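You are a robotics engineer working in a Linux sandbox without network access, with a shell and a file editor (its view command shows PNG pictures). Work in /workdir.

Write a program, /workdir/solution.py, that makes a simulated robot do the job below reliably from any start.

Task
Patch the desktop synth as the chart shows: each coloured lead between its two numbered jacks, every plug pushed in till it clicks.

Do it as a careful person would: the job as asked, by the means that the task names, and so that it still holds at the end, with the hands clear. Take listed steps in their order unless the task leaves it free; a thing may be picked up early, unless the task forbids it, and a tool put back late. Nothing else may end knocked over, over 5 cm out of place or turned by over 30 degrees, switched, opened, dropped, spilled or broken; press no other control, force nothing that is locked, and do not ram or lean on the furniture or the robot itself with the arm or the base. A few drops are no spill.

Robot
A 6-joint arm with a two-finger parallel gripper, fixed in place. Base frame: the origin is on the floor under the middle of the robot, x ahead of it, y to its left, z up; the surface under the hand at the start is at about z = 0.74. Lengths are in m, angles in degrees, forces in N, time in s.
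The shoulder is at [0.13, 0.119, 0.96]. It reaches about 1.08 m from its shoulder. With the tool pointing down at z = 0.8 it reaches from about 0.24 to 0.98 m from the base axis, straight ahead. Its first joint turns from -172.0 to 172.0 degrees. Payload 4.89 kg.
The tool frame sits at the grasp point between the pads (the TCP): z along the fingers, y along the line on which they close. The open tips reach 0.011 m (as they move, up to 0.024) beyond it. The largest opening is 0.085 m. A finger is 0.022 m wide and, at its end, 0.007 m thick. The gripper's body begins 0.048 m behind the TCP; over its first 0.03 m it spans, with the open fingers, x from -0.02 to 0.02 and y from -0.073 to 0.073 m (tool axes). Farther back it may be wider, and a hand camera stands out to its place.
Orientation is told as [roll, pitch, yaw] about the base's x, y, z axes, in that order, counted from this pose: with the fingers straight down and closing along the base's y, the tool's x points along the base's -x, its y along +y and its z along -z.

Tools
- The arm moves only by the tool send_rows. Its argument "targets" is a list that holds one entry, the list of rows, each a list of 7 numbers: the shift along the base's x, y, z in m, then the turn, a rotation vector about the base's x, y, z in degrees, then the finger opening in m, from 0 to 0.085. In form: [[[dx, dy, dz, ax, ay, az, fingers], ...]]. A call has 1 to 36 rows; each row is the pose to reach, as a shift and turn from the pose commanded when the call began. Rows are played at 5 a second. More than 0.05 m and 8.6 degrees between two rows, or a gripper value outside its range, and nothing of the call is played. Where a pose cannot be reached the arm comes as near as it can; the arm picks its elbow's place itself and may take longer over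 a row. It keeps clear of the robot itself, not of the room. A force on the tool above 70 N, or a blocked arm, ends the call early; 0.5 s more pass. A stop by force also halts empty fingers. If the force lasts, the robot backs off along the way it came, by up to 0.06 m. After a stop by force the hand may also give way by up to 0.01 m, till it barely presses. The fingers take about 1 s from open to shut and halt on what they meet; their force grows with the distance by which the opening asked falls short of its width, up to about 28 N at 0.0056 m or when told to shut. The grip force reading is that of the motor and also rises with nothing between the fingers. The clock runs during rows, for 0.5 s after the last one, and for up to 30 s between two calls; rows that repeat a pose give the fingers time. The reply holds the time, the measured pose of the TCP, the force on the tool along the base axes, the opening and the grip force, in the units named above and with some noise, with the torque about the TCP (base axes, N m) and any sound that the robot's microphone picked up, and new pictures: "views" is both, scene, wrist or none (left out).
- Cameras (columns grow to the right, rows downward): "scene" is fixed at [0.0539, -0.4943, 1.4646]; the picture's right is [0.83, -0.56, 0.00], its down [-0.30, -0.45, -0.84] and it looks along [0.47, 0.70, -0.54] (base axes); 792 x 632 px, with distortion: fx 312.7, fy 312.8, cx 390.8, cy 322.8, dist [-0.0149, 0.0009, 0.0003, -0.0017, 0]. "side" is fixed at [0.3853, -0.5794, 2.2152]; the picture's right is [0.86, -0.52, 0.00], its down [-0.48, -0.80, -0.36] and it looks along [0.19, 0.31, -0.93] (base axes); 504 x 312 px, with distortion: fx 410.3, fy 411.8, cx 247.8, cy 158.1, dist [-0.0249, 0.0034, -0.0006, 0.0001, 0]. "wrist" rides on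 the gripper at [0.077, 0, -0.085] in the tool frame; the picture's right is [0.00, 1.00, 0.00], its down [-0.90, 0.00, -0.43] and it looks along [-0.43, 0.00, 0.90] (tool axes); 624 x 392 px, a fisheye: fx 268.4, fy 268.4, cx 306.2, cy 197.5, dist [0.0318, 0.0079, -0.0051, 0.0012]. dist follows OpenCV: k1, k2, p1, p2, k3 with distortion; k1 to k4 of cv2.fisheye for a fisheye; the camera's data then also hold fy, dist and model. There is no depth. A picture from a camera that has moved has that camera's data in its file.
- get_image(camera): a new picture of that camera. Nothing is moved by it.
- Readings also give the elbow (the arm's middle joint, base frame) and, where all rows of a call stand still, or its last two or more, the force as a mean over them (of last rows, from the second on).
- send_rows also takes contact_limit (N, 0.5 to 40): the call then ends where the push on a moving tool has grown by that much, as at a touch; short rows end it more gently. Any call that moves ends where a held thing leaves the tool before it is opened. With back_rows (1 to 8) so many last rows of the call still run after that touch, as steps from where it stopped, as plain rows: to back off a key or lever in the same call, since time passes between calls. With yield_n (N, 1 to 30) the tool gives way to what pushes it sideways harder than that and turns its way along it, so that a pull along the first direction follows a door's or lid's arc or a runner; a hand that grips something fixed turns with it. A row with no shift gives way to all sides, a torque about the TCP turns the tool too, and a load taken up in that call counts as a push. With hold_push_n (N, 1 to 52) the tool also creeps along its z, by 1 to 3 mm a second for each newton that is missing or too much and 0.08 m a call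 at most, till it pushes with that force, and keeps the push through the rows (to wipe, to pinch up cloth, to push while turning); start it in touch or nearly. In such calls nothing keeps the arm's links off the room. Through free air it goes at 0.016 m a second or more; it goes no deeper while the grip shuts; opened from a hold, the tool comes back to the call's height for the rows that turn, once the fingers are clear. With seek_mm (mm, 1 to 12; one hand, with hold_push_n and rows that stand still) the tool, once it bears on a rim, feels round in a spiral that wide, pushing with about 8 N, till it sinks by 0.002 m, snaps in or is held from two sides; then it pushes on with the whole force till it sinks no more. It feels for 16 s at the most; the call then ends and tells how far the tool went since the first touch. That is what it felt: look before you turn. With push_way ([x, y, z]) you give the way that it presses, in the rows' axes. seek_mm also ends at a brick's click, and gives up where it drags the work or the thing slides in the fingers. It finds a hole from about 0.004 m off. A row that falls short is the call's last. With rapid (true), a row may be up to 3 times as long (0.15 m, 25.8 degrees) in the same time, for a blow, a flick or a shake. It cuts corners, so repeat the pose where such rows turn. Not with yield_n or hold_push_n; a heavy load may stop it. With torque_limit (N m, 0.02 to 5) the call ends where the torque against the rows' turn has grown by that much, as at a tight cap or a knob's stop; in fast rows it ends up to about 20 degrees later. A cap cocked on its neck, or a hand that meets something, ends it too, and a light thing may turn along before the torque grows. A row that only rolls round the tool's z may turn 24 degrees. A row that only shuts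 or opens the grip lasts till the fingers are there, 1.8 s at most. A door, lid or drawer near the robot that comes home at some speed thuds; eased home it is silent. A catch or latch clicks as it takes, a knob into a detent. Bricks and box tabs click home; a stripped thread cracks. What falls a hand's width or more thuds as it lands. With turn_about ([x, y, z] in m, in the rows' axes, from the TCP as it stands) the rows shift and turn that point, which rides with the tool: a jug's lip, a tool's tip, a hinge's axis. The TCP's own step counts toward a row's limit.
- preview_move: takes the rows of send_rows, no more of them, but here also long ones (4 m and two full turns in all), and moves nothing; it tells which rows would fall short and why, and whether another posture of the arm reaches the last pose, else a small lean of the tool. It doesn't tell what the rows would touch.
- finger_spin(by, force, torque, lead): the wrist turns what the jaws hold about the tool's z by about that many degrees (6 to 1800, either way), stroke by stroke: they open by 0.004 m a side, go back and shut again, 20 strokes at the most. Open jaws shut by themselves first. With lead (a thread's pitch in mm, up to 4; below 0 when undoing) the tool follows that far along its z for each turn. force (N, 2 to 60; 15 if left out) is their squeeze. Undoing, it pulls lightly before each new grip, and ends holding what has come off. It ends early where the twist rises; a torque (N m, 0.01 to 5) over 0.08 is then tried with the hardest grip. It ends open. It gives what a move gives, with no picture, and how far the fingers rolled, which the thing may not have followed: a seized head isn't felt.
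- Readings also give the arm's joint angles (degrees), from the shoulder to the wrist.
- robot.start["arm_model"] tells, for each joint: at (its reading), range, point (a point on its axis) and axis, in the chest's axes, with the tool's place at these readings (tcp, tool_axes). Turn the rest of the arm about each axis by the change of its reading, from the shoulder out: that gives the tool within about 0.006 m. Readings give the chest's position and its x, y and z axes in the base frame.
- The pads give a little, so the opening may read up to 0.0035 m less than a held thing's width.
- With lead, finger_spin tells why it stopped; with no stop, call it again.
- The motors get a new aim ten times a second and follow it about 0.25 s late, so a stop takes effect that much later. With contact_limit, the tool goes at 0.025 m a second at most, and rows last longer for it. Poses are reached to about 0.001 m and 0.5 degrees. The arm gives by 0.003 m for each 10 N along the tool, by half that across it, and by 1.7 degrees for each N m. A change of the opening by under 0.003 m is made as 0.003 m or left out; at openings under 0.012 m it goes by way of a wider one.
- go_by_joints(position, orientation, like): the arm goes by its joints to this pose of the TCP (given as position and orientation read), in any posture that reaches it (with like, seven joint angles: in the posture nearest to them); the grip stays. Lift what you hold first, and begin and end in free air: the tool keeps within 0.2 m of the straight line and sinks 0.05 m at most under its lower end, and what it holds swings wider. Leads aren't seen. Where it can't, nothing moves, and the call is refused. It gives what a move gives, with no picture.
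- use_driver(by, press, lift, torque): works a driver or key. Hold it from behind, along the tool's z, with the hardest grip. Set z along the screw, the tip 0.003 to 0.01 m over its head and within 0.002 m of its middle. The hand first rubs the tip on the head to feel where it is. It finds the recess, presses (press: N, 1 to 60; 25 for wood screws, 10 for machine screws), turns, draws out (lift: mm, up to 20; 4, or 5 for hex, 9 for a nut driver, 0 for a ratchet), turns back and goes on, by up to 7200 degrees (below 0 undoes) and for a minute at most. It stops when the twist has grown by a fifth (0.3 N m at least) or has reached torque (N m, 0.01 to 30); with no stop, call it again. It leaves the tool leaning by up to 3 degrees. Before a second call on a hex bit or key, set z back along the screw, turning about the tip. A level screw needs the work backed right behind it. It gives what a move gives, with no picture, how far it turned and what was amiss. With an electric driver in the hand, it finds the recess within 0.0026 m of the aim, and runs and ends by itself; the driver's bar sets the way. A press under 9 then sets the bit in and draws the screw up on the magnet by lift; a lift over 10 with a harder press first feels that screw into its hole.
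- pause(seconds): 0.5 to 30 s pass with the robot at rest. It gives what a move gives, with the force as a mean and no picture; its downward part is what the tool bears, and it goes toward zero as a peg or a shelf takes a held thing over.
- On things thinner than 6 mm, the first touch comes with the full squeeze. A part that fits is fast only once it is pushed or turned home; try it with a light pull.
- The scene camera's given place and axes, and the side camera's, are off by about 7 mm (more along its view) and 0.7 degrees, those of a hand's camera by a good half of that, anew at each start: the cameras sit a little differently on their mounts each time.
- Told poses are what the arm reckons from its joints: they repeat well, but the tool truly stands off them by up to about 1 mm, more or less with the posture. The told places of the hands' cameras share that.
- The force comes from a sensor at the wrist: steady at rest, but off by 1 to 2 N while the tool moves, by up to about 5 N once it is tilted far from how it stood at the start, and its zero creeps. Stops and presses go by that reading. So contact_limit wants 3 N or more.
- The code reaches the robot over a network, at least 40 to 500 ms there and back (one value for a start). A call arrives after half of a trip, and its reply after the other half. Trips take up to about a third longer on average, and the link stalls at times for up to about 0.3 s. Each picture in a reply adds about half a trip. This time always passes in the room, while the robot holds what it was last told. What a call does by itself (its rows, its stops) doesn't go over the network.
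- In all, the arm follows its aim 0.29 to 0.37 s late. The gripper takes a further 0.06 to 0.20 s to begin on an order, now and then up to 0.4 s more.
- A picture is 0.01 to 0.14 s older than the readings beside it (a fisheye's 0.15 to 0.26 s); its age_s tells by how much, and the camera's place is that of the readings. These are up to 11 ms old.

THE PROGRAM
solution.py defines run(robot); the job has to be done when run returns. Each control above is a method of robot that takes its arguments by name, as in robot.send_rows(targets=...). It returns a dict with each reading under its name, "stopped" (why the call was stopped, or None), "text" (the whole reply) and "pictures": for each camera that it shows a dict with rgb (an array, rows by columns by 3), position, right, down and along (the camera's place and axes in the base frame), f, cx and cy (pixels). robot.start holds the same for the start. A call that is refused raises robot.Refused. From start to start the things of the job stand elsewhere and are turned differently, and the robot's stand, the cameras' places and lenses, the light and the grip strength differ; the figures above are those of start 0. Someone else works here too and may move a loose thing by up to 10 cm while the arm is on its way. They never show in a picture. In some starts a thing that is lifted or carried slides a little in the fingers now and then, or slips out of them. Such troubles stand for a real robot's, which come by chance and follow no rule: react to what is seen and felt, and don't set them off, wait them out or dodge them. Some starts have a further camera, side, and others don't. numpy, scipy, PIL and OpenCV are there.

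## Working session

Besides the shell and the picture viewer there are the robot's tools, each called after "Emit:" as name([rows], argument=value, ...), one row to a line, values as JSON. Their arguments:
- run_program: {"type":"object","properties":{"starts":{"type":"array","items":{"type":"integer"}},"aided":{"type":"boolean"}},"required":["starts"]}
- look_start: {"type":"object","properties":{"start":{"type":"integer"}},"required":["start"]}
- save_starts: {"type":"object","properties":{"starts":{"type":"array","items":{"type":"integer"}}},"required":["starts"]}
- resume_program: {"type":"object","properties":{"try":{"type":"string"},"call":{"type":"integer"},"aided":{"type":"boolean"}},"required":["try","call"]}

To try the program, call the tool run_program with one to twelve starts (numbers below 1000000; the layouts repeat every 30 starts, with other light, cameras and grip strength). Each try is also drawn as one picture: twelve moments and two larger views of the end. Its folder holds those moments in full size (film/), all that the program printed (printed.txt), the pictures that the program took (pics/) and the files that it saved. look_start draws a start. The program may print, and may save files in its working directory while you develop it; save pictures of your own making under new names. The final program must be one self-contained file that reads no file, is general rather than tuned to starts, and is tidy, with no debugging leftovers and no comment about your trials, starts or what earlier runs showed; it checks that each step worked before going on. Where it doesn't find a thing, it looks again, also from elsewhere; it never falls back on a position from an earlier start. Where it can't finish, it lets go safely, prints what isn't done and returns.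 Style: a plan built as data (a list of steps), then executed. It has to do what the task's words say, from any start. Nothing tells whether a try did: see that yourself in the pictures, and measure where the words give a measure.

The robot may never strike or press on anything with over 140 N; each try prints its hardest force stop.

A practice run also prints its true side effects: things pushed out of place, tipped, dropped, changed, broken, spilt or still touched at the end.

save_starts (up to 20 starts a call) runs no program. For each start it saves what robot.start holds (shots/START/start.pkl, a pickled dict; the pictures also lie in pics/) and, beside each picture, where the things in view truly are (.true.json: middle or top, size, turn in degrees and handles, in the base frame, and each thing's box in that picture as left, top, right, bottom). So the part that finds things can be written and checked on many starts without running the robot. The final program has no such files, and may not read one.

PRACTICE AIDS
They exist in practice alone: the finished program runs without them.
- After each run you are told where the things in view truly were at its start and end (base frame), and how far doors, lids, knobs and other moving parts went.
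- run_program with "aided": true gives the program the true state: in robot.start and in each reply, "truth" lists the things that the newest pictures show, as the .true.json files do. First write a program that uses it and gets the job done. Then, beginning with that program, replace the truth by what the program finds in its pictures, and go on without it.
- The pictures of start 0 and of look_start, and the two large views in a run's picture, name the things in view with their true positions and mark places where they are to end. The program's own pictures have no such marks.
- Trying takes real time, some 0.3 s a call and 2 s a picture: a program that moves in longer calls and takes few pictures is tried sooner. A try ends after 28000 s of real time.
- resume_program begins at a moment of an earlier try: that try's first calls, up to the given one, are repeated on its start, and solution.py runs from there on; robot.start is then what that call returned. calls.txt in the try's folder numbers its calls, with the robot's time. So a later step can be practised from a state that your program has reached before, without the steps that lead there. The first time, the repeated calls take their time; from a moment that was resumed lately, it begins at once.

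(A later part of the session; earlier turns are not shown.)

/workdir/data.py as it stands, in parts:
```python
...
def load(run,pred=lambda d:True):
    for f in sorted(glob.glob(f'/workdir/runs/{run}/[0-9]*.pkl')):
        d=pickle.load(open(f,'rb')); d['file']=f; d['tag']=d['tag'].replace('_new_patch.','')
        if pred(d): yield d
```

Emit:
run_program(starts=[33,34,36,40,41,42], aided=true)

```text
start 33: the program ran to its end; ended at 1259 s after 521 calls; force stops 0; side effects: ds yellow a on the floor; ds yellow b on the floor; picture: runs/027_start33/film.png
truly, at the start (base frame, m): red synth lead middle [0.708, 0.244, 0.758]; red synth plug middle [0.812, 0.262, 0.762], turned -91.0 degrees; red synth plug middle [0.811, 0.222, 0.762], turned -91.0 degrees; yellow synth lead middle [0.707, 0.164, 0.758]; yellow synth plug middle [0.81, 0.182, 0.762], turned -91.0 degrees; yellow synth plug middle [0.809, 0.142, 0.762], turned -91.0 degrees; blue synth lead middle [0.705, 0.085, 0.758]; blue synth plug middle [0.809, 0.102, 0.762], turned -91.0 degrees; blue synth plug middle [0.808, 0.062, 0.762], turned -91.0 degrees; green synth lead middle [0.693, -0.488, 0.758]; green synth plug middle [0.797, -0.47, 0.762], turned -91.0 degrees; green synth plug middle [0.797, -0.51, 0.762], turned -91.0 degrees; white synth lead middle [0.692, -0.57, 0.758]; white synth plug middle [0.796, -0.552, 0.762], turned -91.0 degrees; white synth plug middle [0.795, -0.592, 0.762], turned -91.0 degrees; kitchen scale tare button middle [0.644, 0.495, 0.899], slid to -0.0 (shut 0.0, open 0.002)
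truly, at the end (base frame, m): red synth lead middle [0.45, -0.03, 0.773]; red synth plug middle [0.547, 0.003, 0.8], turned -91.0 degrees; red synth plug middle [0.546, -0.065, 0.8], turned -91.0 degrees; yellow synth lead middle [-0.349, -0.521, 0.008]; yellow synth plug middle [-0.31, -0.614, 0.011], turned 18.0 degrees; yellow synth plug middle [-0.463, -0.548, 0.007], turned -81.0 degrees; blue synth lead middle [0.443, -0.188, 0.794]; blue synth plug middle [0.543, -0.235, 0.8], turned 89.0 degrees; blue synth plug middle [0.544, -0.133, 0.8], turned -91.0 degrees; green synth lead middle [0.466, -0.317, 0.78]; green synth plug middle [0.541, -0.337, 0.8], turned -91.0 degrees; green synth plug middle [0.542, -0.269, 0.8], turned -91.0 degrees; white synth lead middle [0.445, -0.35, 0.773]; white synth plug middle [0.541, -0.303, 0.8], turned -91.0 degrees; white synth plug middle [0.539, -0.405, 0.8], turned -91.0 degrees; desktop synth middle [0.584, -0.202, 0.821], turned -91.0 degrees
truly, parts that move: kitchen scale tare button slides from 0 (shut) to 2 (open) mm: -0 at the start, -0 to -0 on the way, -0 at the end; heated propagator lamp switch turns from 0 (shut) to 48 (open) degrees: -0 at the start, -0 to -0 on the way, -0 at the end; heated propagator warmth selector turns from 0 (shut) to 150 (open) degrees: 0 at the start, 0 to 0 on the way, 0 at the end
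Setback: the plug has left the fingers.
Setback: no yellow plug lies where it can be picked up.
Setback: no yellow plug lies where it can be picked up.
Setback: no yellow plug lies where it can be picked up.
Setback: no yellow plug lies where it can be picked up.
Setback: no yellow plug lies where it can be picked up.
Setback: no yellow plug lies where it can be picked up.
Setback: no yellow plug lies where it can be picked up.
Setback: no yellow plug lies where it can be picked up.
Setback: no yellow plug lies where it can be picked up.
Setback: the plug has left the fingers.
Setback: the plug has left the fingers.
Setback: something is in the way of the blue plug.
Setback: the plug has left the fingers.
Setback: the green plug is not in jack 9.
Not done: the yellow plug is not home in jack 4.
Not done: the yellow plug is not home in jack 6.

start 34: the program ran to its end; ended at 816 s after 302 calls; force stops 0; side effects: none; picture: runs/027_start34/film.png
truly, at the start (base frame, m): red synth lead middle [0.695, 0.235, 0.758]; red synth plug middle [0.798, 0.255, 0.762], turned -90.0 degrees; red synth plug middle [0.798, 0.215, 0.762], turned -90.0 degrees; yellow synth lead middle [0.695, 0.155, 0.758]; yellow synth plug middle [0.798, 0.175, 0.762], turned -90.0 degrees; yellow synth plug middle [0.798, 0.135, 0.762], turned -90.0 degrees; blue synth lead middle [0.694, 0.076, 0.758]; blue synth plug middle [0.798, 0.095, 0.762], turned -90.0 degrees; blue synth plug middle [0.798, 0.055, 0.762], turned -90.0 degrees; green synth lead middle [0.694, -0.497, 0.758]; green synth plug middle [0.798, -0.477, 0.762], turned -90.0 degrees; green synth plug middle [0.798, -0.517, 0.762], turned -90.0 degrees; white synth lead middle [0.695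, -0.579, 0.758]; white synth plug middle [0.798, -0.559, 0.762], turned -90.0 degrees; white synth plug middle [0.798, -0.599, 0.762], turned -90.0 degrees; kitchen scale tare button middle [0.644, 0.495, 0.899], slid to -0.0 (shut 0.0, open 0.002)
truly, at the end (base frame, m): red synth lead middle [0.441, -0.044, 0.773]; red synth plug middle [0.538, -0.009, 0.8], turned -90.0 degrees; red synth plug middle [0.539, -0.077, 0.8], turned -90.0 degrees; yellow synth lead middle [0.452, -0.152, 0.772]; yellow synth plug middle [0.539, -0.179, 0.8], turned -90.0 degrees; yellow synth plug middle [0.539, -0.111, 0.8], turned -90.0 degrees; blue synth lead middle [0.442, -0.195, 0.773]; blue synth plug middle [0.538, -0.145, 0.8], turned -90.0 degrees; blue synth plug middle [0.538, -0.247, 0.8], turned -90.0 degrees; green synth lead middle [0.455, -0.336, 0.78]; green synth plug middle [0.539, -0.349, 0.8], turned -90.0 degrees; green synth plug middle [0.539, -0.281, 0.8], turned -90.0 degrees; white synth lead middle [0.442, -0.362, 0.774]; white synth plug middle [0.539, -0.315, 0.8], turned -90.0 degrees; white synth plug middle [0.537, -0.417, 0.8], turned -90.0 degrees; desktop synth middle [0.58, -0.213, 0.821], turned -90.0 degrees
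truly, parts that move: kitchen scale tare button slides from 0 (shut) to 2 (open) mm: -0 at the start, -0 to -0 on the way, -0 at the end; heated propagator lamp switch turns from 0 (shut) to 48 (open) degrees: -0 at the start, -0 to -0 on the way, -0 at the end; heated propagator warmth selector turns from 0 (shut) to 150 (open) degrees: 0 at the start, 0 to 0 on the way, 0 at the end
Setback: the plug has left the fingers.
Setback: the plug has left the fingers.

start 36: the program ran to its end; ended at 998 s after 389 calls; force stops 0; side effects: none; picture: runs/027_start36/film.png
truly, at the start (base frame, m): red synth lead middle [0.734, 0.299, 0.758]; red synth plug middle [0.837, 0.32, 0.762], turned -90.0 degrees; red synth plug middle [0.837, 0.28, 0.762], turned -90.0 degrees; yellow synth lead middle [0.734, 0.22, 0.758]; yellow synth plug middle [0.837, 0.24, 0.762], turned -90.0 degrees; yellow synth plug middle [0.838, 0.2, 0.762], turned -90.0 degrees; blue synth lead middle [0.734, 0.14, 0.758]; blue synth plug middle [0.838, 0.16, 0.762], turned -90.0 degrees; blue synth plug middle [0.838, 0.12, 0.762], turned -90.0 degrees; green synth lead middle [0.735, -0.433, 0.758]; green synth plug middle [0.839, -0.412, 0.762], turned -90.0 degrees; green synth plug middle [0.839, -0.452, 0.762], turned -90.0 degrees; white synth lead middle [0.735, -0.515, 0.758]; white synth plug middle [0.839, -0.494, 0.762], turned -90.0 degrees; white synth plug middle [0.839, -0.534, 0.762], turned -90.0 degrees; desktop synth middle [0.619, -0.149, 0.821], turned -90.0 degrees
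truly, at the end (base frame, m): red synth lead middle [0.482, 0.02, 0.772]; red synth plug middle [0.578, 0.055, 0.8], turned -90.0 degrees; red synth plug middle [0.578, -0.013, 0.8], turned -90.0 degrees; yellow synth lead middle [0.483, -0.076, 0.771]; yellow synth plug middle [0.578, -0.047, 0.8], turned -90.0 degrees; yellow synth plug middle [0.579, -0.115, 0.8], turned -90.0 degrees; blue synth lead middle [0.483, -0.13, 0.773]; blue synth plug middle [0.578, -0.081, 0.8], turned -90.0 degrees; blue synth plug middle [0.578, -0.183, 0.8], turned -90.0 degrees; green synth lead middle [0.48, -0.254, 0.781]; green synth plug middle [0.579, -0.285, 0.8], turned 89.0 degrees; green synth plug middle [0.579, -0.217, 0.8], turned -90.0 degrees; white synth lead middle [0.481, -0.3, 0.778]; white synth plug middle [0.579, -0.251, 0.8], turned -90.0 degrees; white synth plug middle [0.579, -0.353, 0.8], turned -90.0 degrees; desktop synth middle [0.62, -0.149, 0.821], turned -90.0 degrees
truly, parts that move: heated propagator lamp switch turns from 0 (shut) to 48 (open) degrees: -0 at the start, -0 to -0 on the way, -0 at the end; heated propagator warmth selector turns from 0 (shut) to 150 (open) degrees: 0 at the start, 0 to 0 on the way, 0 at the end
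Setback: the plug has left the fingers.
Setback: the plug has left the fingers.
Setback: the plug has left the fingers.
Setback: the plug has left the fingers.

start 40: the program ran to its end; ended at 853 s after 380 calls; force stops 0; side effects: none; picture: runs/027_start40/film.png
truly, at the start (base frame, m): red synth lead middle [0.6, 0.242, 0.758]; red synth plug middle [0.703, 0.263, 0.762], turned -90.0 degrees; red synth plug middle [0.704, 0.223, 0.762], turned -90.0 degrees; yellow synth lead middle [0.601, 0.162, 0.758]; yellow synth plug middle [0.704, 0.183, 0.762], turned -90.0 degrees; yellow synth plug middle [0.704, 0.143, 0.762], turned -90.0 degrees; blue synth lead middle [0.601, 0.083, 0.758]; blue synth plug middle [0.704, 0.103, 0.762], turned -90.0 degrees; blue synth plug middle [0.704, 0.063, 0.762], turned -90.0 degrees; green synth lead middle [0.604, -0.49, 0.758]; green synth plug middle [0.707, -0.469, 0.762], turned -90.0 degrees; green synth plug middle [0.707, -0.509, 0.762], turned -90.0 degrees; white synth lead middle [0.604, -0.572, 0.758]; white synth plug middle [0.708, -0.551, 0.762], turned -90.0 degrees; white synth plug middle [0.708, -0.591, 0.762], turned -90.0 degrees; patch chart middle [0.869, 0.124, 0.873], turned -90.0 degrees
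truly, at the end (base frame, m): red synth lead middle [0.354, -0.036, 0.782]; red synth plug middle [0.445, -0.002, 0.8], turned 91.0 degrees; red synth plug middle [0.445, -0.07, 0.8], turned 90.0 degrees; yellow synth lead middle [0.35, -0.139, 0.771]; yellow synth plug middle [0.446, -0.104, 0.8], turned -90.0 degrees; yellow synth plug middle [0.446, -0.172, 0.8], turned -90.0 degrees; blue synth lead middle [0.35, -0.189, 0.775]; blue synth plug middle [0.446, -0.138, 0.8], turned -90.0 degrees; blue synth plug middle [0.446, -0.24, 0.8], turned -90.0 degrees; green synth lead middle [0.35, -0.309, 0.772]; green synth plug middle [0.446, -0.274, 0.8], turned -90.0 degrees; green synth plug middle [0.447, -0.342, 0.8], turned -90.0 degrees; white synth lead middle [0.35, -0.359, 0.775]; white synth plug middle [0.446, -0.308, 0.8], turned -90.0 degrees; white synth plug middle [0.447, -0.41, 0.8], turned -90.0 degrees; desktop synth middle [0.487, -0.206, 0.821], turned -90.0 degrees
truly, parts that move: kitchen scale tare button slides from 0 (shut) to 2 (open) mm: -0 at the start, -0 to -0 on the way, -0 at the end
Setback: the plug has left the fingers.
Setback: the plug has left the fingers.
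Setback: the plug has left the fingers.
Setback: the plug has left the fingers.

start 41: the program ran to its end; ended at 830 s after 313 calls; force stops 0; side effects: none; picture: runs/027_start41/film.png
truly, at the start (base frame, m): red synth lead middle [0.773, -0.121, 0.758]; red synth plug middle [0.86, -0.18, 0.762], turned -135.0 degrees; red synth plug middle [0.832, -0.208, 0.762], turned -135.0 degrees; yellow synth lead middle [0.717, -0.177, 0.758]; yellow synth plug middle [0.804, -0.236, 0.762], turned -135.0 degrees; yellow synth plug middle [0.775, -0.265, 0.762], turned -135.0 degrees; blue synth lead middle [0.66, -0.233, 0.758]; blue synth plug middle [0.747, -0.293, 0.762], turned -135.0 degrees; blue synth plug middle [0.719, -0.321, 0.762], turned -135.0 degrees; green synth lead middle [0.255, -0.638, 0.758]; green synth plug middle [0.342, -0.697, 0.762], turned -135.0 degrees; green synth plug middle [0.314, -0.725, 0.762], turned -135.0 degrees; white synth lead middle [0.196, -0.696, 0.758]; white synth plug middle [0.284, -0.755, 0.762], turned -135.0 degrees; white synth plug middle [0.256, -0.783, 0.762], turned -135.0 degrees; desktop synth middle [0.374, -0.355, 0.821], turned -135.0 degrees
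truly, at the end (base frame, m): red synth lead middle [0.397, -0.139, 0.773]; red synth plug middle [0.49, -0.182, 0.8], turned -135.0 degrees; red synth plug middle [0.442, -0.23, 0.8], turned -135.0 degrees; yellow synth lead middle [0.327, -0.21, 0.771]; yellow synth plug middle [0.418, -0.255, 0.8], turned -135.0 degrees; yellow synth plug middle [0.37, -0.303, 0.8], turned -135.0 degrees; blue synth lead middle [0.291, -0.246, 0.774]; blue synth plug middle [0.394, -0.279, 0.8], turned -135.0 degrees; blue synth plug middle [0.322, -0.351, 0.8], turned -135.0 degrees; green synth lead middle [0.206, -0.329, 0.772]; green synth plug middle [0.297, -0.375, 0.8], turned -135.0 degrees; green synth plug middle [0.249, -0.423, 0.8], turned -135.0 degrees; white synth lead middle [0.17, -0.366, 0.774]; white synth plug middle [0.273, -0.399, 0.8], turned -135.0 degrees; white synth plug middle [0.201, -0.471, 0.8], turned -135.0 degrees; desktop synth middle [0.375, -0.356, 0.821], turned -135.0 degrees
truly, parts that move: kitchen scale tare button slides from 0 (shut) to 2 (open) mm: -0 at the start, -0 to -0 on the way, -0 at the end; heated propagator lamp switch turns from 0 (shut) to 48 (open) degrees: -0 at the start, -0 to -0 on the way, -0 at the end
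Setback: the plug has left the fingers.
Setback: something is in the way of the white plug.
Setback: the plug has left the fingers.

start 42: the program ran to its end; ended at 1111 s after 418 calls; force stops 0; side effects: ds yellow a on the floor; ds yellow b on the floor; picture: runs/027_start42/film.png
truly, at the start (base frame, m): red synth lead middle [0.578, 0.143, 0.758]; red synth plug middle [0.681, 0.163, 0.762], turned -90.0 degrees; red synth plug middle [0.681, 0.123, 0.762], turned -90.0 degrees; yellow synth lead middle [0.578, 0.063, 0.758]; yellow synth plug middle [0.681, 0.083, 0.762], turned -90.0 degrees; yellow synth plug middle [0.68, 0.043, 0.762], turned -90.0 degrees; blue synth lead middle [0.577, -0.016, 0.758]; blue synth plug middle [0.68, 0.003, 0.762], turned -90.0 degrees; blue synth plug middle [0.68, -0.037, 0.762], turned -90.0 degrees; green synth lead middle [0.574, -0.589, 0.758]; green synth plug middle [0.678, -0.569, 0.762], turned -90.0 degrees; green synth plug middle [0.677, -0.609, 0.762], turned -90.0 degrees; white synth lead middle [0.573, -0.671, 0.758]; white synth plug middle [0.677, -0.651, 0.762], turned -90.0 degrees; white synth plug middle [0.677, -0.691, 0.762], turned -90.0 degrees; desktop synth middle [0.46, -0.304, 0.821], turned -90.0 degrees
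truly, at the end (base frame, m): red synth lead middle [0.324, -0.136, 0.774]; red synth plug middle [0.42, -0.168, 0.8], turned 90.0 degrees; red synth plug middle [0.42, -0.1, 0.8], turned 90.0 degrees; yellow synth lead middle [0.106, -0.478, 0.004]; yellow synth plug middle [0.073, -0.334, 0.007], turned 2.0 degrees; yellow synth plug middle [0.24, -0.551, 0.007], turned -120.0 degrees; blue synth lead middle [0.324, -0.285, 0.772]; blue synth plug middle [0.42, -0.236, 0.8], turned -90.0 degrees; blue synth plug middle [0.419, -0.338, 0.8], turned -90.0 degrees; green synth lead middle [0.322, -0.404, 0.772]; green synth plug middle [0.419, -0.372, 0.8], turned -90.0 degrees; green synth plug middle [0.419, -0.44, 0.8], turned -90.0 degrees; white synth lead middle [0.322, -0.455, 0.774]; white synth plug middle [0.419, -0.406, 0.8], turned -90.0 degrees; white synth plug middle [0.418, -0.508, 0.8], turned -90.0 degrees; desktop synth middle [0.46, -0.304, 0.821], turned -90.0 degrees
truly, parts that move: kitchen scale tare button slides from 0 (shut) to 2 (open) mm: -0 at the start, -0 to -0 on the way, -0 at the end; heated propagator lamp switch turns from 0 (shut) to 48 (open) degrees: -0 at the start, -0 to -0 on the way, -0 at the end
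Setback: the plug has left the fingers.
Setback: the plug has left the fingers.
Setback: the plug has left the fingers.
Setback: the plug has left the fingers.
Setback: no yellow plug lies where it can be picked up.
Setback: no yellow plug lies where it can be picked up.
Setback: no yellow plug lies where it can be picked up.
Setback: no yellow plug lies where it can be picked up.
Setback: no yellow plug lies where it can be picked up.
Setback: no yellow plug lies where it can be picked up.
Setback: no yellow plug lies where it can be picked up.
Setback: no yellow plug lies where it can be picked up.
Not done: the yellow plug is not home in jack 4.
Not done: the yellow plug is not home in jack 6.
```

```bash
cd /workdir; python3 summ.py 027 | grep -v "^Setback\|^Not done\|PRINTED" | sed 's/\[pick yellow[^]]*\] no yellow plug lies where it can be picked up; //g; s/stop insert.find_hole.probe.nudge/nudge/g' | cut -c1-1500; grep -n "green plug is not in" runs/027_start33/log.txt
```

```text
027_start33 ['END 8 t 1258.6 cpu 41'] searches 97 finds 9 min take 0.76
    hole v -0.6 0.3 h -0.2 4.6 above -0.2 1.0  gap -16.3 40.7 match 0.0
    [lay_out yellow 4 -1] FAULT; [lay_out yellow 4 -1] heard thud@64; [lay_out yellow 4 -1] heard thud@65; [lay_out yellow 4 -1] the plug has left the fingers; [lay_out blue 5 -1] FAULT; [lay_out blue 5 -1] heard thud@229; [lay_out blue 5 -1] the plug has left the fingers; [lay_out blue 8 -1] FAULT; [lay_out blue 8 -1] heard thud@253; [lay_out blue 8 -1] the plug has left the fingers; [pick blue -1] something is in the way of the blue plug; [insert blue 5] nudge@313; [insert blue 5] stop insert.push_home@317; [confirm blue 5] regrip@325; [confirm blue 5] stop confirm.push_home@327; [confirm blue 5] regrip@335; [lay_out green 9 -1] FAULT; [lay_out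 green 9 -1] heard thud@372; [lay_out green 9 -1] the plug has left the fingers; [insert green 9] nudge@399; [insert green 9] nudge@401; [insert green 9] nudge@403; [insert green 9] stop insert.push_home@411; [confirm green 9] the green plug is not in jack 9
027_start34 ['END 10 t 815.6 cpu 23'] searches 13 finds 9 min take 0.89
    hole v -0.6 0.4 h -3.3 0.4 above -0.1 0.2  gap -1.4 40.2 match 0.01
    [insert yellow 4] FAULT; [insert yellow 4] the plug has left the fingers; [lay_out green 9 -1] FAULT; [lay_out green 9 -1] the plug has left the fingers; [insert green 9] nudge@202; [insert green 9] stop insert.push_home@210; [confirm green 9] regrip@218; [insert white 10] nudge@260
027_start36 ['END 10 t 997.6 cpu 27'] searches 15 finds 9 min take 0.93
    hole v -0.2 0.5 h -1.5 4.9 above -0.1 2.1  gap -9.3 44.7 match -0.0
    [insert red 1] stop insert.push_home@50; [confirm red 1] regrip@58; [confirm red 1] stop confirm.push_home@60; [confirm red 1] regrip@68; [lay_out yellow 4 -1] FAULT; [lay_out yellow 4 -1] heard thud@86; [lay_out yellow 4 -1] the plug has left the fingers; [lay_out yellow 4 1] FAULT; [lay_out yellow 4 1] the plug has left the fingers; [lay_out yellow 6 -1] FAULT; [lay_out yellow 6 -1] heard thud@131; [lay_out yellow 6 -1] the plug has left the fingers; [insert yellow 4] nudge@158; [insert yellow 4] nudge@160; [insert yellow 4] nudge@162; [insert yellow 4] nudge@164; [insert blue 5] stop insert.push_home@213; [confirm blue 5] regrip@221; [insert blue 8] stop insert.push_home@242; [confirm blue 8] regrip@250; [insert green 9] FAULT; [insert green 9] the plug has left the fingers; [insert green 11] stop insert.push_home@321; [confirm green 11] regrip@329
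027_start40 ['END 10 t 853.0 cpu 27'] searches 15 finds 9 min take 0.89
    hole v -0.8 0.3 h -4.6 0.3 above -0.1 1.3  gap -1.0 28.1 match 0.0
    [lay_out red 1 -1] FAULT; [lay_out red 1 -1] heard thud@23; [lay_out red 1 -1] the plug has left the fingers; [lay_out red 3 -1] FAULT; [lay_out red 3 -1] heard thud@44; [lay_out red 3 -1] the plug has left the fingers; [lay_out red 1 1] FAULT; [lay_out red 1 1] heard thud@65; [lay_out red 1 1] the plug has left the fingers; [lay_out red 1 -1] FAULT; [lay_out red 1 -1] heard thud@94; [lay_out red 1 -1] the plug has left the fingers; [insert red 3] nudge@121; [insert red 3] nudge@123; [insert red 3] nudge@125; [insert red 3] nudge@127; [insert red 3] seek@129; [insert red 3] stop insert.push_home@133; [confirm red 3] regrip@141; [confirm red 3] stop confirm.push_home@143; [insert red 1] nudge@158; [insert red 1] nudge@160; [insert red 1] stop insert.straighten.nudge@162; [insert red 1] stop insert.push_home@168; [confirm red 1] regrip@176; [insert green 9] nudge@285; [insert green 9] nudge@287; [insert white 13] stop insert.push_home@355; [confirm white 13] regrip@363
027_start41 ['END 10 t 830.2 cpu 26'] searches 14 finds 9 min take 0.9
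    hole v -0.6 0.2 h -0.4 2.9 above -0.3 0.2  gap -12.2 30.3 match 0.04
    [lay_out white 10 -1] FAULT; [lay_out white 10 -1] heard thud@197; [lay_out white 10 -1] the plug has left the fingers; [pick white -1] SHORT pick.touch_down@212; [pick white -1] SHORT pick.touch_down@215; [pick white -1] SHORT pick.touch_down@217; [pick white -1] SHORT pick.touch_down@218; [pick white -1] SHORT pick.touch_down@221; [pick white -1] something is in the way of the white plug; [take_stock white] SHORT take_stock.track_synth@223; [take_stock white] SHORT take_stock.inspect@224; [take_stock white] SHORT take_stock.inspect@225; [take_stock white] SHORT take_stock.inspect@226; [take_stock white] SHORT take_stock.inspect@227; [take_stock white] SHORT take_stock.inspect@228; [take_stock white] SHORT take_stock.inspect@229; [lay_out white 10 -1] FAULT; [lay_out white 10 -1] heard thud@238; [lay_out white 10 -1] the plug has left the fingers; [let_go white] SHORT let_go.withdraw@242; [insert white 10] nudge@265; [insert white 10] nudge@267; [insert white 10] nudge@269; [insert white 10] nudge@271; [insert white 10] stop insert.straighten.nudge@273
027_start42 ['END 8 t 1110.9 cpu 35'] searches 86 finds 9 min take 0.85
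    hole v -0.3 0.2 h -0.5 1.5 above -0.2 0.9  gap -1.3 30.4 match 0.0
    [lay_out red 1 -1] FAULT; [lay_out red 1 -1] heard thud@21; [lay_out red 1 -1] the plug has left the fingers; [lay_out red 3 -1] FAULT; [lay_out red 3 -1] heard thud@42; [lay_out red 3 -1] the plug has left the fingers; [insert red 1] nudge@69; [insert red 1] nudge@71; [insert red 1] nudge@73; [insert red 1] seek@75; [lay_out yellow 4 -1] FAULT; [lay_out yellow 4 -1] the plug has left the fingers; [lay_out yellow 6 -1] FAULT; [lay_out yellow 6 -1] heard thud, thud, thud@139; [lay_out yellow 6 -1] the plug has left the fingers; [pick yellow -1] no yellow plug lies where it can be picked up
729:!! SETBACK the green plug is not in jack 9
```

```bash
cd /workdir && ./lg 027_start41 207 244 210 | grep -v "^ gap"; python3 - <<'E'
import pickle,glob
for n in (210,211,223,224,229,230,231):
    try: r=pickle.load(open(f'/workdir/runs/027_start41/{n:03d}.pkl','rb')); print(n,r['joint angles'],r['position'],r['orientation'], [l for l in r['text'].split('\n') if 'reach' in l])
    except Exception as e: print(n,'-')
E
```

```text
207 take_stock.inspect [16.9 -143.6 124.7] -0.2 -0.0 0.0 F [0.1 0.5 -0.4] w 0.022 PIC
208 take_stock.inspect [17.6 -264. 124.8] 0.3 -0.0 0.1 F [0.1 -0.1 -0. ] w 0.022 PIC
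===== pick white -1
209 pick.search [-65.5 -241. 125.1] -0.1 0.1 0.1 F [-0.6 0.6 -0.5] w 0.0281 PIC
 seen ['[-101 -252 -53] -19 m0.92', '[-101 -252 -53] -19 m0.92', '[-120 -344 -53] -26 m0.91', '[-181 -312 -53] 151 m0.73', '[-169 -237 -53] 175 m0.71'] TRUE [([-84, -259, -52], -17, -8), ([-103, -353, -52], -25
210 pick.look_closer [-119.7 -343.8 27.6] -25.9 10.2 0.1 F [0.4 0.1 -0. ] w 0.0281 PIC
 seen ['[-119 -344 -53] -25 m0.91', '[-100 -251 -53] -23 m0.91', '[-119 -344 -53] -25 m0.91', '[-193 -236 -53] 82 m0.66', '[-193 -236 -53] 83 m0.66'] TRUE [([-84, -259, -52], -17, -8), ([-103, -353, -52], -25, 
 take [-119 -344 -53] -25 m0.91 [10. 0.]
211 pick.touch_down [-119.5 -343.9 -3.1] -25.3 10.2 0.1 F [-0.1 0.3 -0.1] w 0.0281 
212 pick.touch_down cont [-119.7 -343.8 -6. ] -25.4 10.1 0.1 F [-0.3 0.3 0.1] w 0.0281 SHORT 
213 pick.touch_down [-119.9 -344. -5.9] -24.9 9.6 -0.3 F [-0.2 0.6 0.6] w 0.0281 
214 pick.touch_down [-117.4 -339.6 -2.8] -25.0 9.8 -0.2 F [-0.4 0.4 -0.3] w 0.0281 
215 pick.touch_down cont [-117.3 -339.4 -9.8] -25.0 9.7 -0.2 F [-0.1 0.3 0. ] w 0.0281 SHORT 
216 pick.touch_down [-117.3 -339.4 -9.7] -25.0 9.7 -0.2 F [-0.2 0.5 -0.1] w 0.0281 
217 pick.touch_down [-119.5 -344.6 -5.8] -25.0 9.7 -0.2 F [0.1 0.6 -0.3] w 0.0281 SHORT 
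218 pick.touch_down cont [-120. -345.1 -5.8] -25.0 9.7 -0.2 F [0.3 0.7 -0.3] w 0.0281 SHORT 
219 pick.touch_down [-119.8 -345.1 -5.7] -25.4 10.2 0.1 F [0.4 0.8 -0.4] w 0.0281 
220 pick.touch_down [-118.9 -343.8 -3.1] -25.3 10.2 0.0 F [-0.1 0.6 -0.3] w 0.0281 
221 pick.touch_down cont [-118.8 -343.6 -6.2] -25.3 10.1 0.1 F [0.1 0.4 0.3] w 0.0281 SHORT 
222 pick.touch_down [-118.8 -343.8 -6.1] -25.3 10.2 0.1 F [0.4 0.4 0.3] w 0.0281 
!! SETBACK something is in the way of the white plug
===== let_go white
===== take_stock white
223 take_stock.track_synth [-119.4 -343. 71.3] -25.4 10.2 0.0 F [0.4 0.5 -0.5] w 0.0281 SHORT PIC
 synth [0.3501 -0.3277 0.7992] -45.14
224 take_stock.inspect [-118.2 -345.9 71.5] -24.9 10.2 0.1 F [0.4 0.5 -0.6] w 0.0281 SHORT PIC
225 take_stock.inspect [-118.2 -345.9 71.5] -24.9 10.2 0.1 F [0.1 0.4 -0.7] w 0.0281 SHORT PIC
226 take_stock.inspect [-118.2 -345.9 71.5] -24.9 10.2 0.1 F [0.4 0.6 -0.6] w 0.0281 SHORT PIC
227 take_stock.inspect [-118.2 -345.9 71.5] -24.9 10.2 0.1 F [0.4 0.6 -0.6] w 0.0281 SHORT PIC
228 take_stock.inspect [-118.2 -345.9 71.5] -24.9 10.2 0.1 F [0.4 0.4 -0.7] w 0.0281 SHORT PIC
229 take_stock.inspect [-118.2 -345.9 71.5] -24.9 10.2 0.1 F [0.5 0.4 -0.7] w 0.0281 SHORT PIC
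===== pick white -1
230 pick.search [-79.3 -343.8 125.4] 0.3 -0.3 -0.1 F [-0.1 0.4 -0.4] w 0.0281 PIC
 seen ['[-119 -346 -53] -26 m0.93', '[-100 -254 -53] -22 m0.93', '[-100 -254 -53] -22 m0.93', '[-18 -41 -38] -88 m0.69', '[-176 -320 -53] 156 m0.65'] TRUE [([-83, -261, -52], -17, -8), ([-102, -355, -52], -25, 
231 pick.look_closer [-100.1 -253.6 27.6] -22.1 9.8 -0.2 F [0.3 0.3 -0. ] w 0.0281 PIC
 seen ['[-100 -255 -53] -19 m0.90', '[-119 -347 -53] -26 m0.89', '[-180 -145 -53] 87 m0.71', '[-177 -237 -53] 174 m0.64', '[-177 -237 -53] 174 m0.64'] TRUE [([-83, -261, -52], -17, -8), ([-102, -355, -52], -25,
 take [-100 -255 -53] -19 m0.90 [10. 0.]
232 pick.touch_down [-100.1 -255.4 -2.7] -18.8 10.0 0.3 F [-0. 0.4 0.1] w 0.0281 
233 pick.touch_down cont [-100.2 -255.5 -37. ] -18.8 10.0 0.2 F [-0.1 0.4 -0.1] w 0.0281 white off [-1. -0.7 -12.6] yaw 2 rise -8 
234 pick.touch_down cont [-100.2 -255.5 -54. ] -18.8 10.0 0.2 F [0.4 0.3 0. ] w 0.0281 STOP white off [-1. -0.7 4.4] yaw 2 rise -8 
235 pick.touch_down [-100.2 -255.8 -53.9] -18.8 9.9 -0.3 F [0.3 0.6 0.2] w 0.0281 white off [-1.1 -0.5 4.3] yaw 2 rise -8 
236 pick.grip [-100.3 -255.8 -53.3] -18.8 9.9 -0.3 F [0.1 0.7 0.5] w 0.0137 white off [-0.1 -0.9 3.7] yaw 2 rise -8 
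237 pick [-100.3 -255.2 -28.6] -18.8 9.8 -0.2 F [0.4 0.6 -0.5] w 0.0137 white off [-0.8 -1. 4.1] yaw 2 rise -8 
===== lay_out white 10 -1
!! FAULT at row 7 of 18
238 lay_out [-89.3 -255.5 137.8] -10.7 9.9 -0.2 F [0.1 0.6 -0.6] w 0.03 HEARD thud 
239 lay_out [-89.3 -255.5 137.8] -10.7 9.9 -0.2 F [0.3 0.5 -0.5] w 0.0 
240 lay_out [-89.3 -255.5 137.8] -10.7 9.9 -0.2 F [0.3 0.5 -0.5] w 0.0 PIC
!! SETBACK the plug has left the fingers
===== let_go white
241 let_go.withdraw.grip [-89.3 -255.5 137.8] -10.7 9.9 -0.2 F [0.3 0.6 -0.5] w 0.022 
242 let_go.withdraw [-91.8 -255. 153.2] -10.7 9.9 -0.2 F [0.2 0.8 -0.7] w 0.022 SHORT 
===== take_stock white
243 take_stock.track_synth [-60.1 0.8 139.7] -0.4 15.2 0.0 F [0.7 1. -0.2] w 0.022 PIC
 synth [0.3483 -0.3284 0.7992] -44.92
244 take_stock.inspect [17.3 -102.3 124.4] -0.1 0.1 0.2 F [0.4 0.2 -0.4] w 0.022 PIC
210 [-114.5, 11.1, 0.0, 130.0, 148.4, 82.9, -43.3] [0.0196, -0.4847, 0.8465] [0.1, -10.2, -70.7] []
211 -
223 [-114.4, 5.5, 0.0, 127.4, 140.3, 82.9, -43.8] [0.0204, -0.4843, 0.8902] [0.0, -10.2, -70.2] ["out of reach, approached as far as the arm can: row 2 (row 2: the arm would meet the robot's body; short by 0.01 m and 0.0 degrees)"]
224 [-114.4, 5.5, 0.0, 127.4, 140.2, 82.9, -43.8] [0.0203, -0.4846, 0.8904] [0.1, -10.2, -70.1] ["out of reach, approached as far as the arm can: row 1 (row 1: the arm would meet the robot's body; short by 0.027 m and 0.0 degrees)"]
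229 [-114.4, 5.5, 0.0, 127.4, 140.2, 82.9, -43.8] [0.0203, -0.4846, 0.8904] [0.1, -10.2, -70.1] ["out of reach, approached as far as the arm can: row 1 (row 1: the arm would meet the robot's body; short by 0.027 m and 0.0 degrees)"]
230 [-106.0, 7.7, 0.0, 112.0, 119.7, 90.3, -61.2] [0.0505, -0.5141, 0.9446] [-0.1, 0.3, -44.8] []
231 [-106.5, 4.7, 0.0, 138.0, 150.5, 84.0, -38.9] [0.0984, -0.4325, 0.8465] [-0.2, -9.8, -67.2] []
```

```bash
cd /workdir && ./lg 027_start33 397 428 190
```

```text
397 insert [-77.1 -68.2 39.8] 0.1 9.9 -0.2 F [0.4 1. 0.2] w 0.0128 green off [-4.6 -1.7 -3. ] yaw 4 rise 9 
398 insert [-60.7 -68.3 -0.2] 0.2 9.8 -0.2 F [0.9 0.9 -0.4] w 0.0128 green off [-5.1 -1.3 -3. ] yaw 4 rise 9 
399 insert.find_hole.probe.nudge cont [-47.1 -68.2 -0.7] -0.0 9.9 -0.2 F [-0.7 0.9 -1.4] w 0.0128 STOP green off [-4.6 -2.1 -2.5] yaw 4 rise 9 
400 insert.find_hole.probe [-56.9 -67.9 -2.8] 0.0 10.1 0.1 F [0.7 1.3 -0.4] w 0.0128 green off [-4.9 -1.6 -3.4] yaw 4 rise 9 
401 insert.find_hole.probe.nudge cont [-47.3 -67.6 -2.9] 0.0 9.7 0.2 F [-0.9 1. -0.5] w 0.0128 STOP green off [-4.5 -1.7 -3.3] yaw 4 rise 9 
402 insert.find_hole.probe [-56.6 -67.8 -7.7] 0.0 10.3 0.2 F [1.2 1.3 -0.4] w 0.0128 green off [-4.2 -1.7 -2.2] yaw 4 rise 8 
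403 insert.find_hole.probe.nudge cont [-47.3 -67.9 -7.1] -0.1 9.9 0.2 F [-1.5 0.7 -0.7] w 0.0128 STOP green off [-4.5 -1.4 -3.1] yaw 4 rise 9 
404 insert.find_hole.probe [-56.1 -68. 3.9] -0.0 10.3 -0.2 F [0.5 1.3 -0.9] w 0.0128 green off [-4.7 -1.5 -2.8] yaw 4 rise 8 
405 insert.find_hole.probe.nudge cont [-40.9 -68.1 5.1] -0.0 10.0 -0.1 F [-7.3 1.1 1. ] w 0.0128 green off [-4.9 -1.1 -3.3] yaw 4 rise 9 
 hole [0. -0.1 4.6] above 0.5
406 insert.straighten cont [-41.7 -68.1 3.2] 0.0 12.6 -0.5 F [1. 1.9 -0.3] w 0.0128 green off [-4.2 -1.5 -1.4] yaw 2 rise 6 
407 insert.straighten.nudge cont [-39.8 -68.1 3. ] -0.0 12.7 -0.1 F [-2.1 2.9 -0.2] w 0.0128 green off [-5.2 -1.4 -1.2] yaw 2 rise 6 
408 insert.pin_is_held cont [-39.7 -67.4 3. ] -0.4 12.8 -0.3 F [-0.1 -1.6 -1.6] w 0.0128 green off [-5.2 -1.2 -1.2] yaw 3 rise 6 
409 insert.pin_is_held cont [-39.9 -68.3 2.8] 0.4 12.9 0.2 F [0.2 6.3 -0.3] w 0.0128 green off [-5. -1.5 -1. ] yaw 3 rise 6 
410 insert.pin_is_held [-39.9 -68.1 2.8] 0.1 12.9 -0.1 F [0.4 3.2 -0.9] w 0.0128 green off [-5. -1.4 -1. ] yaw 2 rise 6 
411 insert.push_home cont [-38.5 -67.7 2.6] -0.3 12.3 0.0 F [0.3 0.9 -2.1] w 0.0128 STOP green off [-5.5 -0.8 -0.4] yaw 2 rise 5 
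412 insert.push_home [-38.5 -67.8 2.3] -0.3 12.6 -0.4 F [-0.3 1.5 -1.8] w 0.0128 green off [-5.5 -0.6 -1.1] yaw 2 rise 5 
413 insert.push_home.withdraw.grip [-38.4 -67.9 3.1] -0.3 12.6 -0.4 F [0.3 1.3 -0.8] w 0.022 green off [-4.7 3.2 -2.3] yaw -3 rise 0 
414 insert.push_home.withdraw [-44.8 -67.4 31.7] -0.3 12.6 -0.4 F [0.8 1.7 -0.4] w 0.022 
===== confirm green 9
415 confirm.inspect [17.2 -67.1 124.9] 0.1 0.3 0.2 F [1.2 0.9 -0.5] w 0.022 PIC
 gap 9 19.4 0.87 aside -5.1 False TRUE [([-24, -66, 1], -3, 0)]
416 confirm.inspect [17.3 -8.7 124.9] 0.1 -0.0 -0.1 F [0.6 0.6 -0.5] w 0.022 PIC
 gap 9 20.3 0.87 aside -5.1 False TRUE [([-24, -66, 1], -3, 0)]
417 confirm.inspect [16.5 -128.1 125.3] 0.1 -0.0 -0.1 F [0.8 -0.1 -0.7] w 0.022 PIC
 gap 9 19.2 0.87 aside -4.8 False TRUE [([-24, -66, 1], -3, 0)]
!! SETBACK the green plug is not in jack 9
===== let_go green
===== take_stock green
418 take_stock.track_synth [-59.4 0.2 140.1] 0.0 15.2 0.1 F [0.1 1.6 -0.7] w 0.022 PIC
 synth [0.5465 -0.2009 0.7992] -1.21
419 take_stock.inspect [16.8 -67.7 124.7] -0.1 0.1 0.2 F [1.2 0.6 -0.2] w 0.022 PIC
 gap 9 19.2 0.87 aside -5.1 False TRUE [([-24, -66, 1], -3, 0)]
420 take_stock.inspect [16.8 -8.5 125.3] -0.1 -0.2 -0.3 F [0.9 0.9 -0.2] w 0.022 PIC
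 gap 9 19.4 0.87 aside -5.2 False TRUE [([-24, -66, 1], -3, 0)]
421 take_stock.inspect [17. -128.1 124.9] -0.1 0.1 0.1 F [1.1 0.1 -0.7] w 0.022 PIC
 gap 9 19.4 0.87 aside -4.7 False TRUE [([-24, -66, 1], -3, 0)]
422 take_stock.inspect [17.1 -135.2 125.1] -0.1 0.1 0.1 F [0.8 0.9 -0.4] w 0.022 PIC
 gap 11 -2.7 0.0 aside 0.8 False TRUE []
423 take_stock.inspect [16.5 -76.1 124.7] -0.1 0.1 0.1 F [0.6 0.9 -0.3] w 0.022 PIC
 gap 11 2.7 -0.0 aside -2.7 False TRUE []
424 take_stock.inspect [17.4 -196.2 124.4] -0.1 0.1 0.1 F [1.2 0.3 -0.4] w 0.022 PIC
 gap 11 -16.3 0.0 aside 6.7 False TRUE []
===== pick green -1
425 pick.search [-70.1 -68. 125.2] -0.1 -0.2 -0.3 F [0.4 0.6 -0.5] w 0.028 PIC
 seen ['[-23 -64 -38] -6 m0.96', '[-122 -182 -53] -74 m0.95', '[-169 -42 -53] 166 m0.64', '[-169 -43 -53] 167 m0.64', '[-181 -59 -53] 124 m0.61'] TRUE [([-24, -66, 1], -3, 0), ([-118, -203, 
426 pick.look_closer [-122.1 -181.7 26.9] -74.2 10.2 -0.1 F [0.7 0.4 -0.4] w 0.028 PIC
 seen ['[-122 -183 -53] -75 m0.94', '[-1 -57 -38] -5 m0.86', '[-65 -48 -53] -179 m0.66', '[-64 -48 -53] -178 m0.66', '[-155 -93 -53] 120 m0.63'] TRUE [([-24, -66, 1], -3, 0), ([-118, -203, -
 take [-122 -183 -53] -75 m0.94 [10. 0.]
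427 pick.touch_down [-122.1 -183. -2.7] -74.7 9.8 -0.4 F [0.8 1.4 -0.4] w 0.028 
428 pick.touch_down cont [-122.2 -183.2 -37. ] -74.6 9.8 -0.3 F [0.7 0.8 -0.3] w 0.028 green off [0.9 -1.6 -16.2] yaw 1 rise 0 
```

```bash
cd /workdir && ls runs/027_start41/film | head -20; python3 - <<'E'
import json,glob,pickle
for d in sorted(glob.glob('/workdir/shots/*'),key=lambda s:int(s.split('/')[-1])):
    s=pickle.load(open(d+'/start.pkl','rb'))
    print(d.split('/')[-1], [round(x,2) for x in s['pictures']['scene']['position']], end='; ')
E
```

```text
00_0s.png
01_39s.png
02_67s.png
03_108s.png
04_157s.png
05_199s.png
06_280s.png
07_350s.png
08_488s.png
09_658s.png
10_732s.png
11_830s.png
0 [np.float64(0.05), np.float64(-0.49), np.float64(1.46)]; 1 [np.float64(0.4), np.float64(0.49), np.float64(1.3)]; 2 [np.float64(0.22), np.float64(-0.5), np.float64(1.46)]; 3 [np.float64(0.23), np.float64(-0.5), np.float64(1.3)]; 4 [np.float64(0.06), np.float64(-0.5), np.float64(1.46)]; 5 [np.float64(0.4), np.float64(-0.5), np.float64(1.3)]; 6 [np.float64(0.23), np.float64(-0.65), np.float64(1.46)]; 7 [np.float64(0.22), np.float64(-0.5), np.float64(1.3)]; 8 [np.float64(0.4), np.float64(-0.5), np.float64(1.3)]; 9 [np.float64(0.05), np.float64(-0.5), np.float64(1.46)]; 10 [np.float64(0.22), np.float64(0.49), np.float64(1.3)]; 11 [np.float64(0.22), np.float64(-0.5), np.float64(1.46)]; 12 [np.float64(0.22), np.float64(-0.5), np.float64(1.46)]; 13 [np.float64(0.4), np.float64(-0.5), np.float64(1.46)]; 14 [np.float64(0.06), np.float64(-0.65), np.float64(1.46)]; 15 [np.float64(0.05), np.float64(-0.65), np.float64(1.46)]; 16 [np.float64(0.22), np.float64(-0.5), np.float64(1.46)]; 17 [np.float64(0.05), np.float64(-0.5), np.float64(1.46)]; 18 [np.float64(0.22), np.float64(-0.65), np.float64(1.46)]; 19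 [np.float64(0.22), np.float64(-0.5), np.float64(1.3)]; 20 [np.float64(0.4), np.float64(-0.5), np.float64(1.46)]; 21 [np.float64(0.4), np.float64(-0.5), np.float64(1.46)]; 22 [np.float64(0.22), np.float64(-0.65), np.float64(1.46)]; 23 [np.float64(0.22), np.float64(0.5), np.float64(1.46)]; 24 [np.float64(0.05), np.float64(-0.5), np.float64(1.46)]; 25 [np.float64(0.4), np.float64(-0.5), np.float64(1.46)]; 26 [np.float64(0.4), np.float64(0.49), np.float64(1.3)]; 27 [np.float64(0.06), np.float64(-0.65), np.float64(1.46)]; 28 [np.float64(0.22), np.float64(-0.5), np.float64(1.46)]; 29 [np.float64(0.22), np.float64(-0.65), np.float64(1.46)]; 
```

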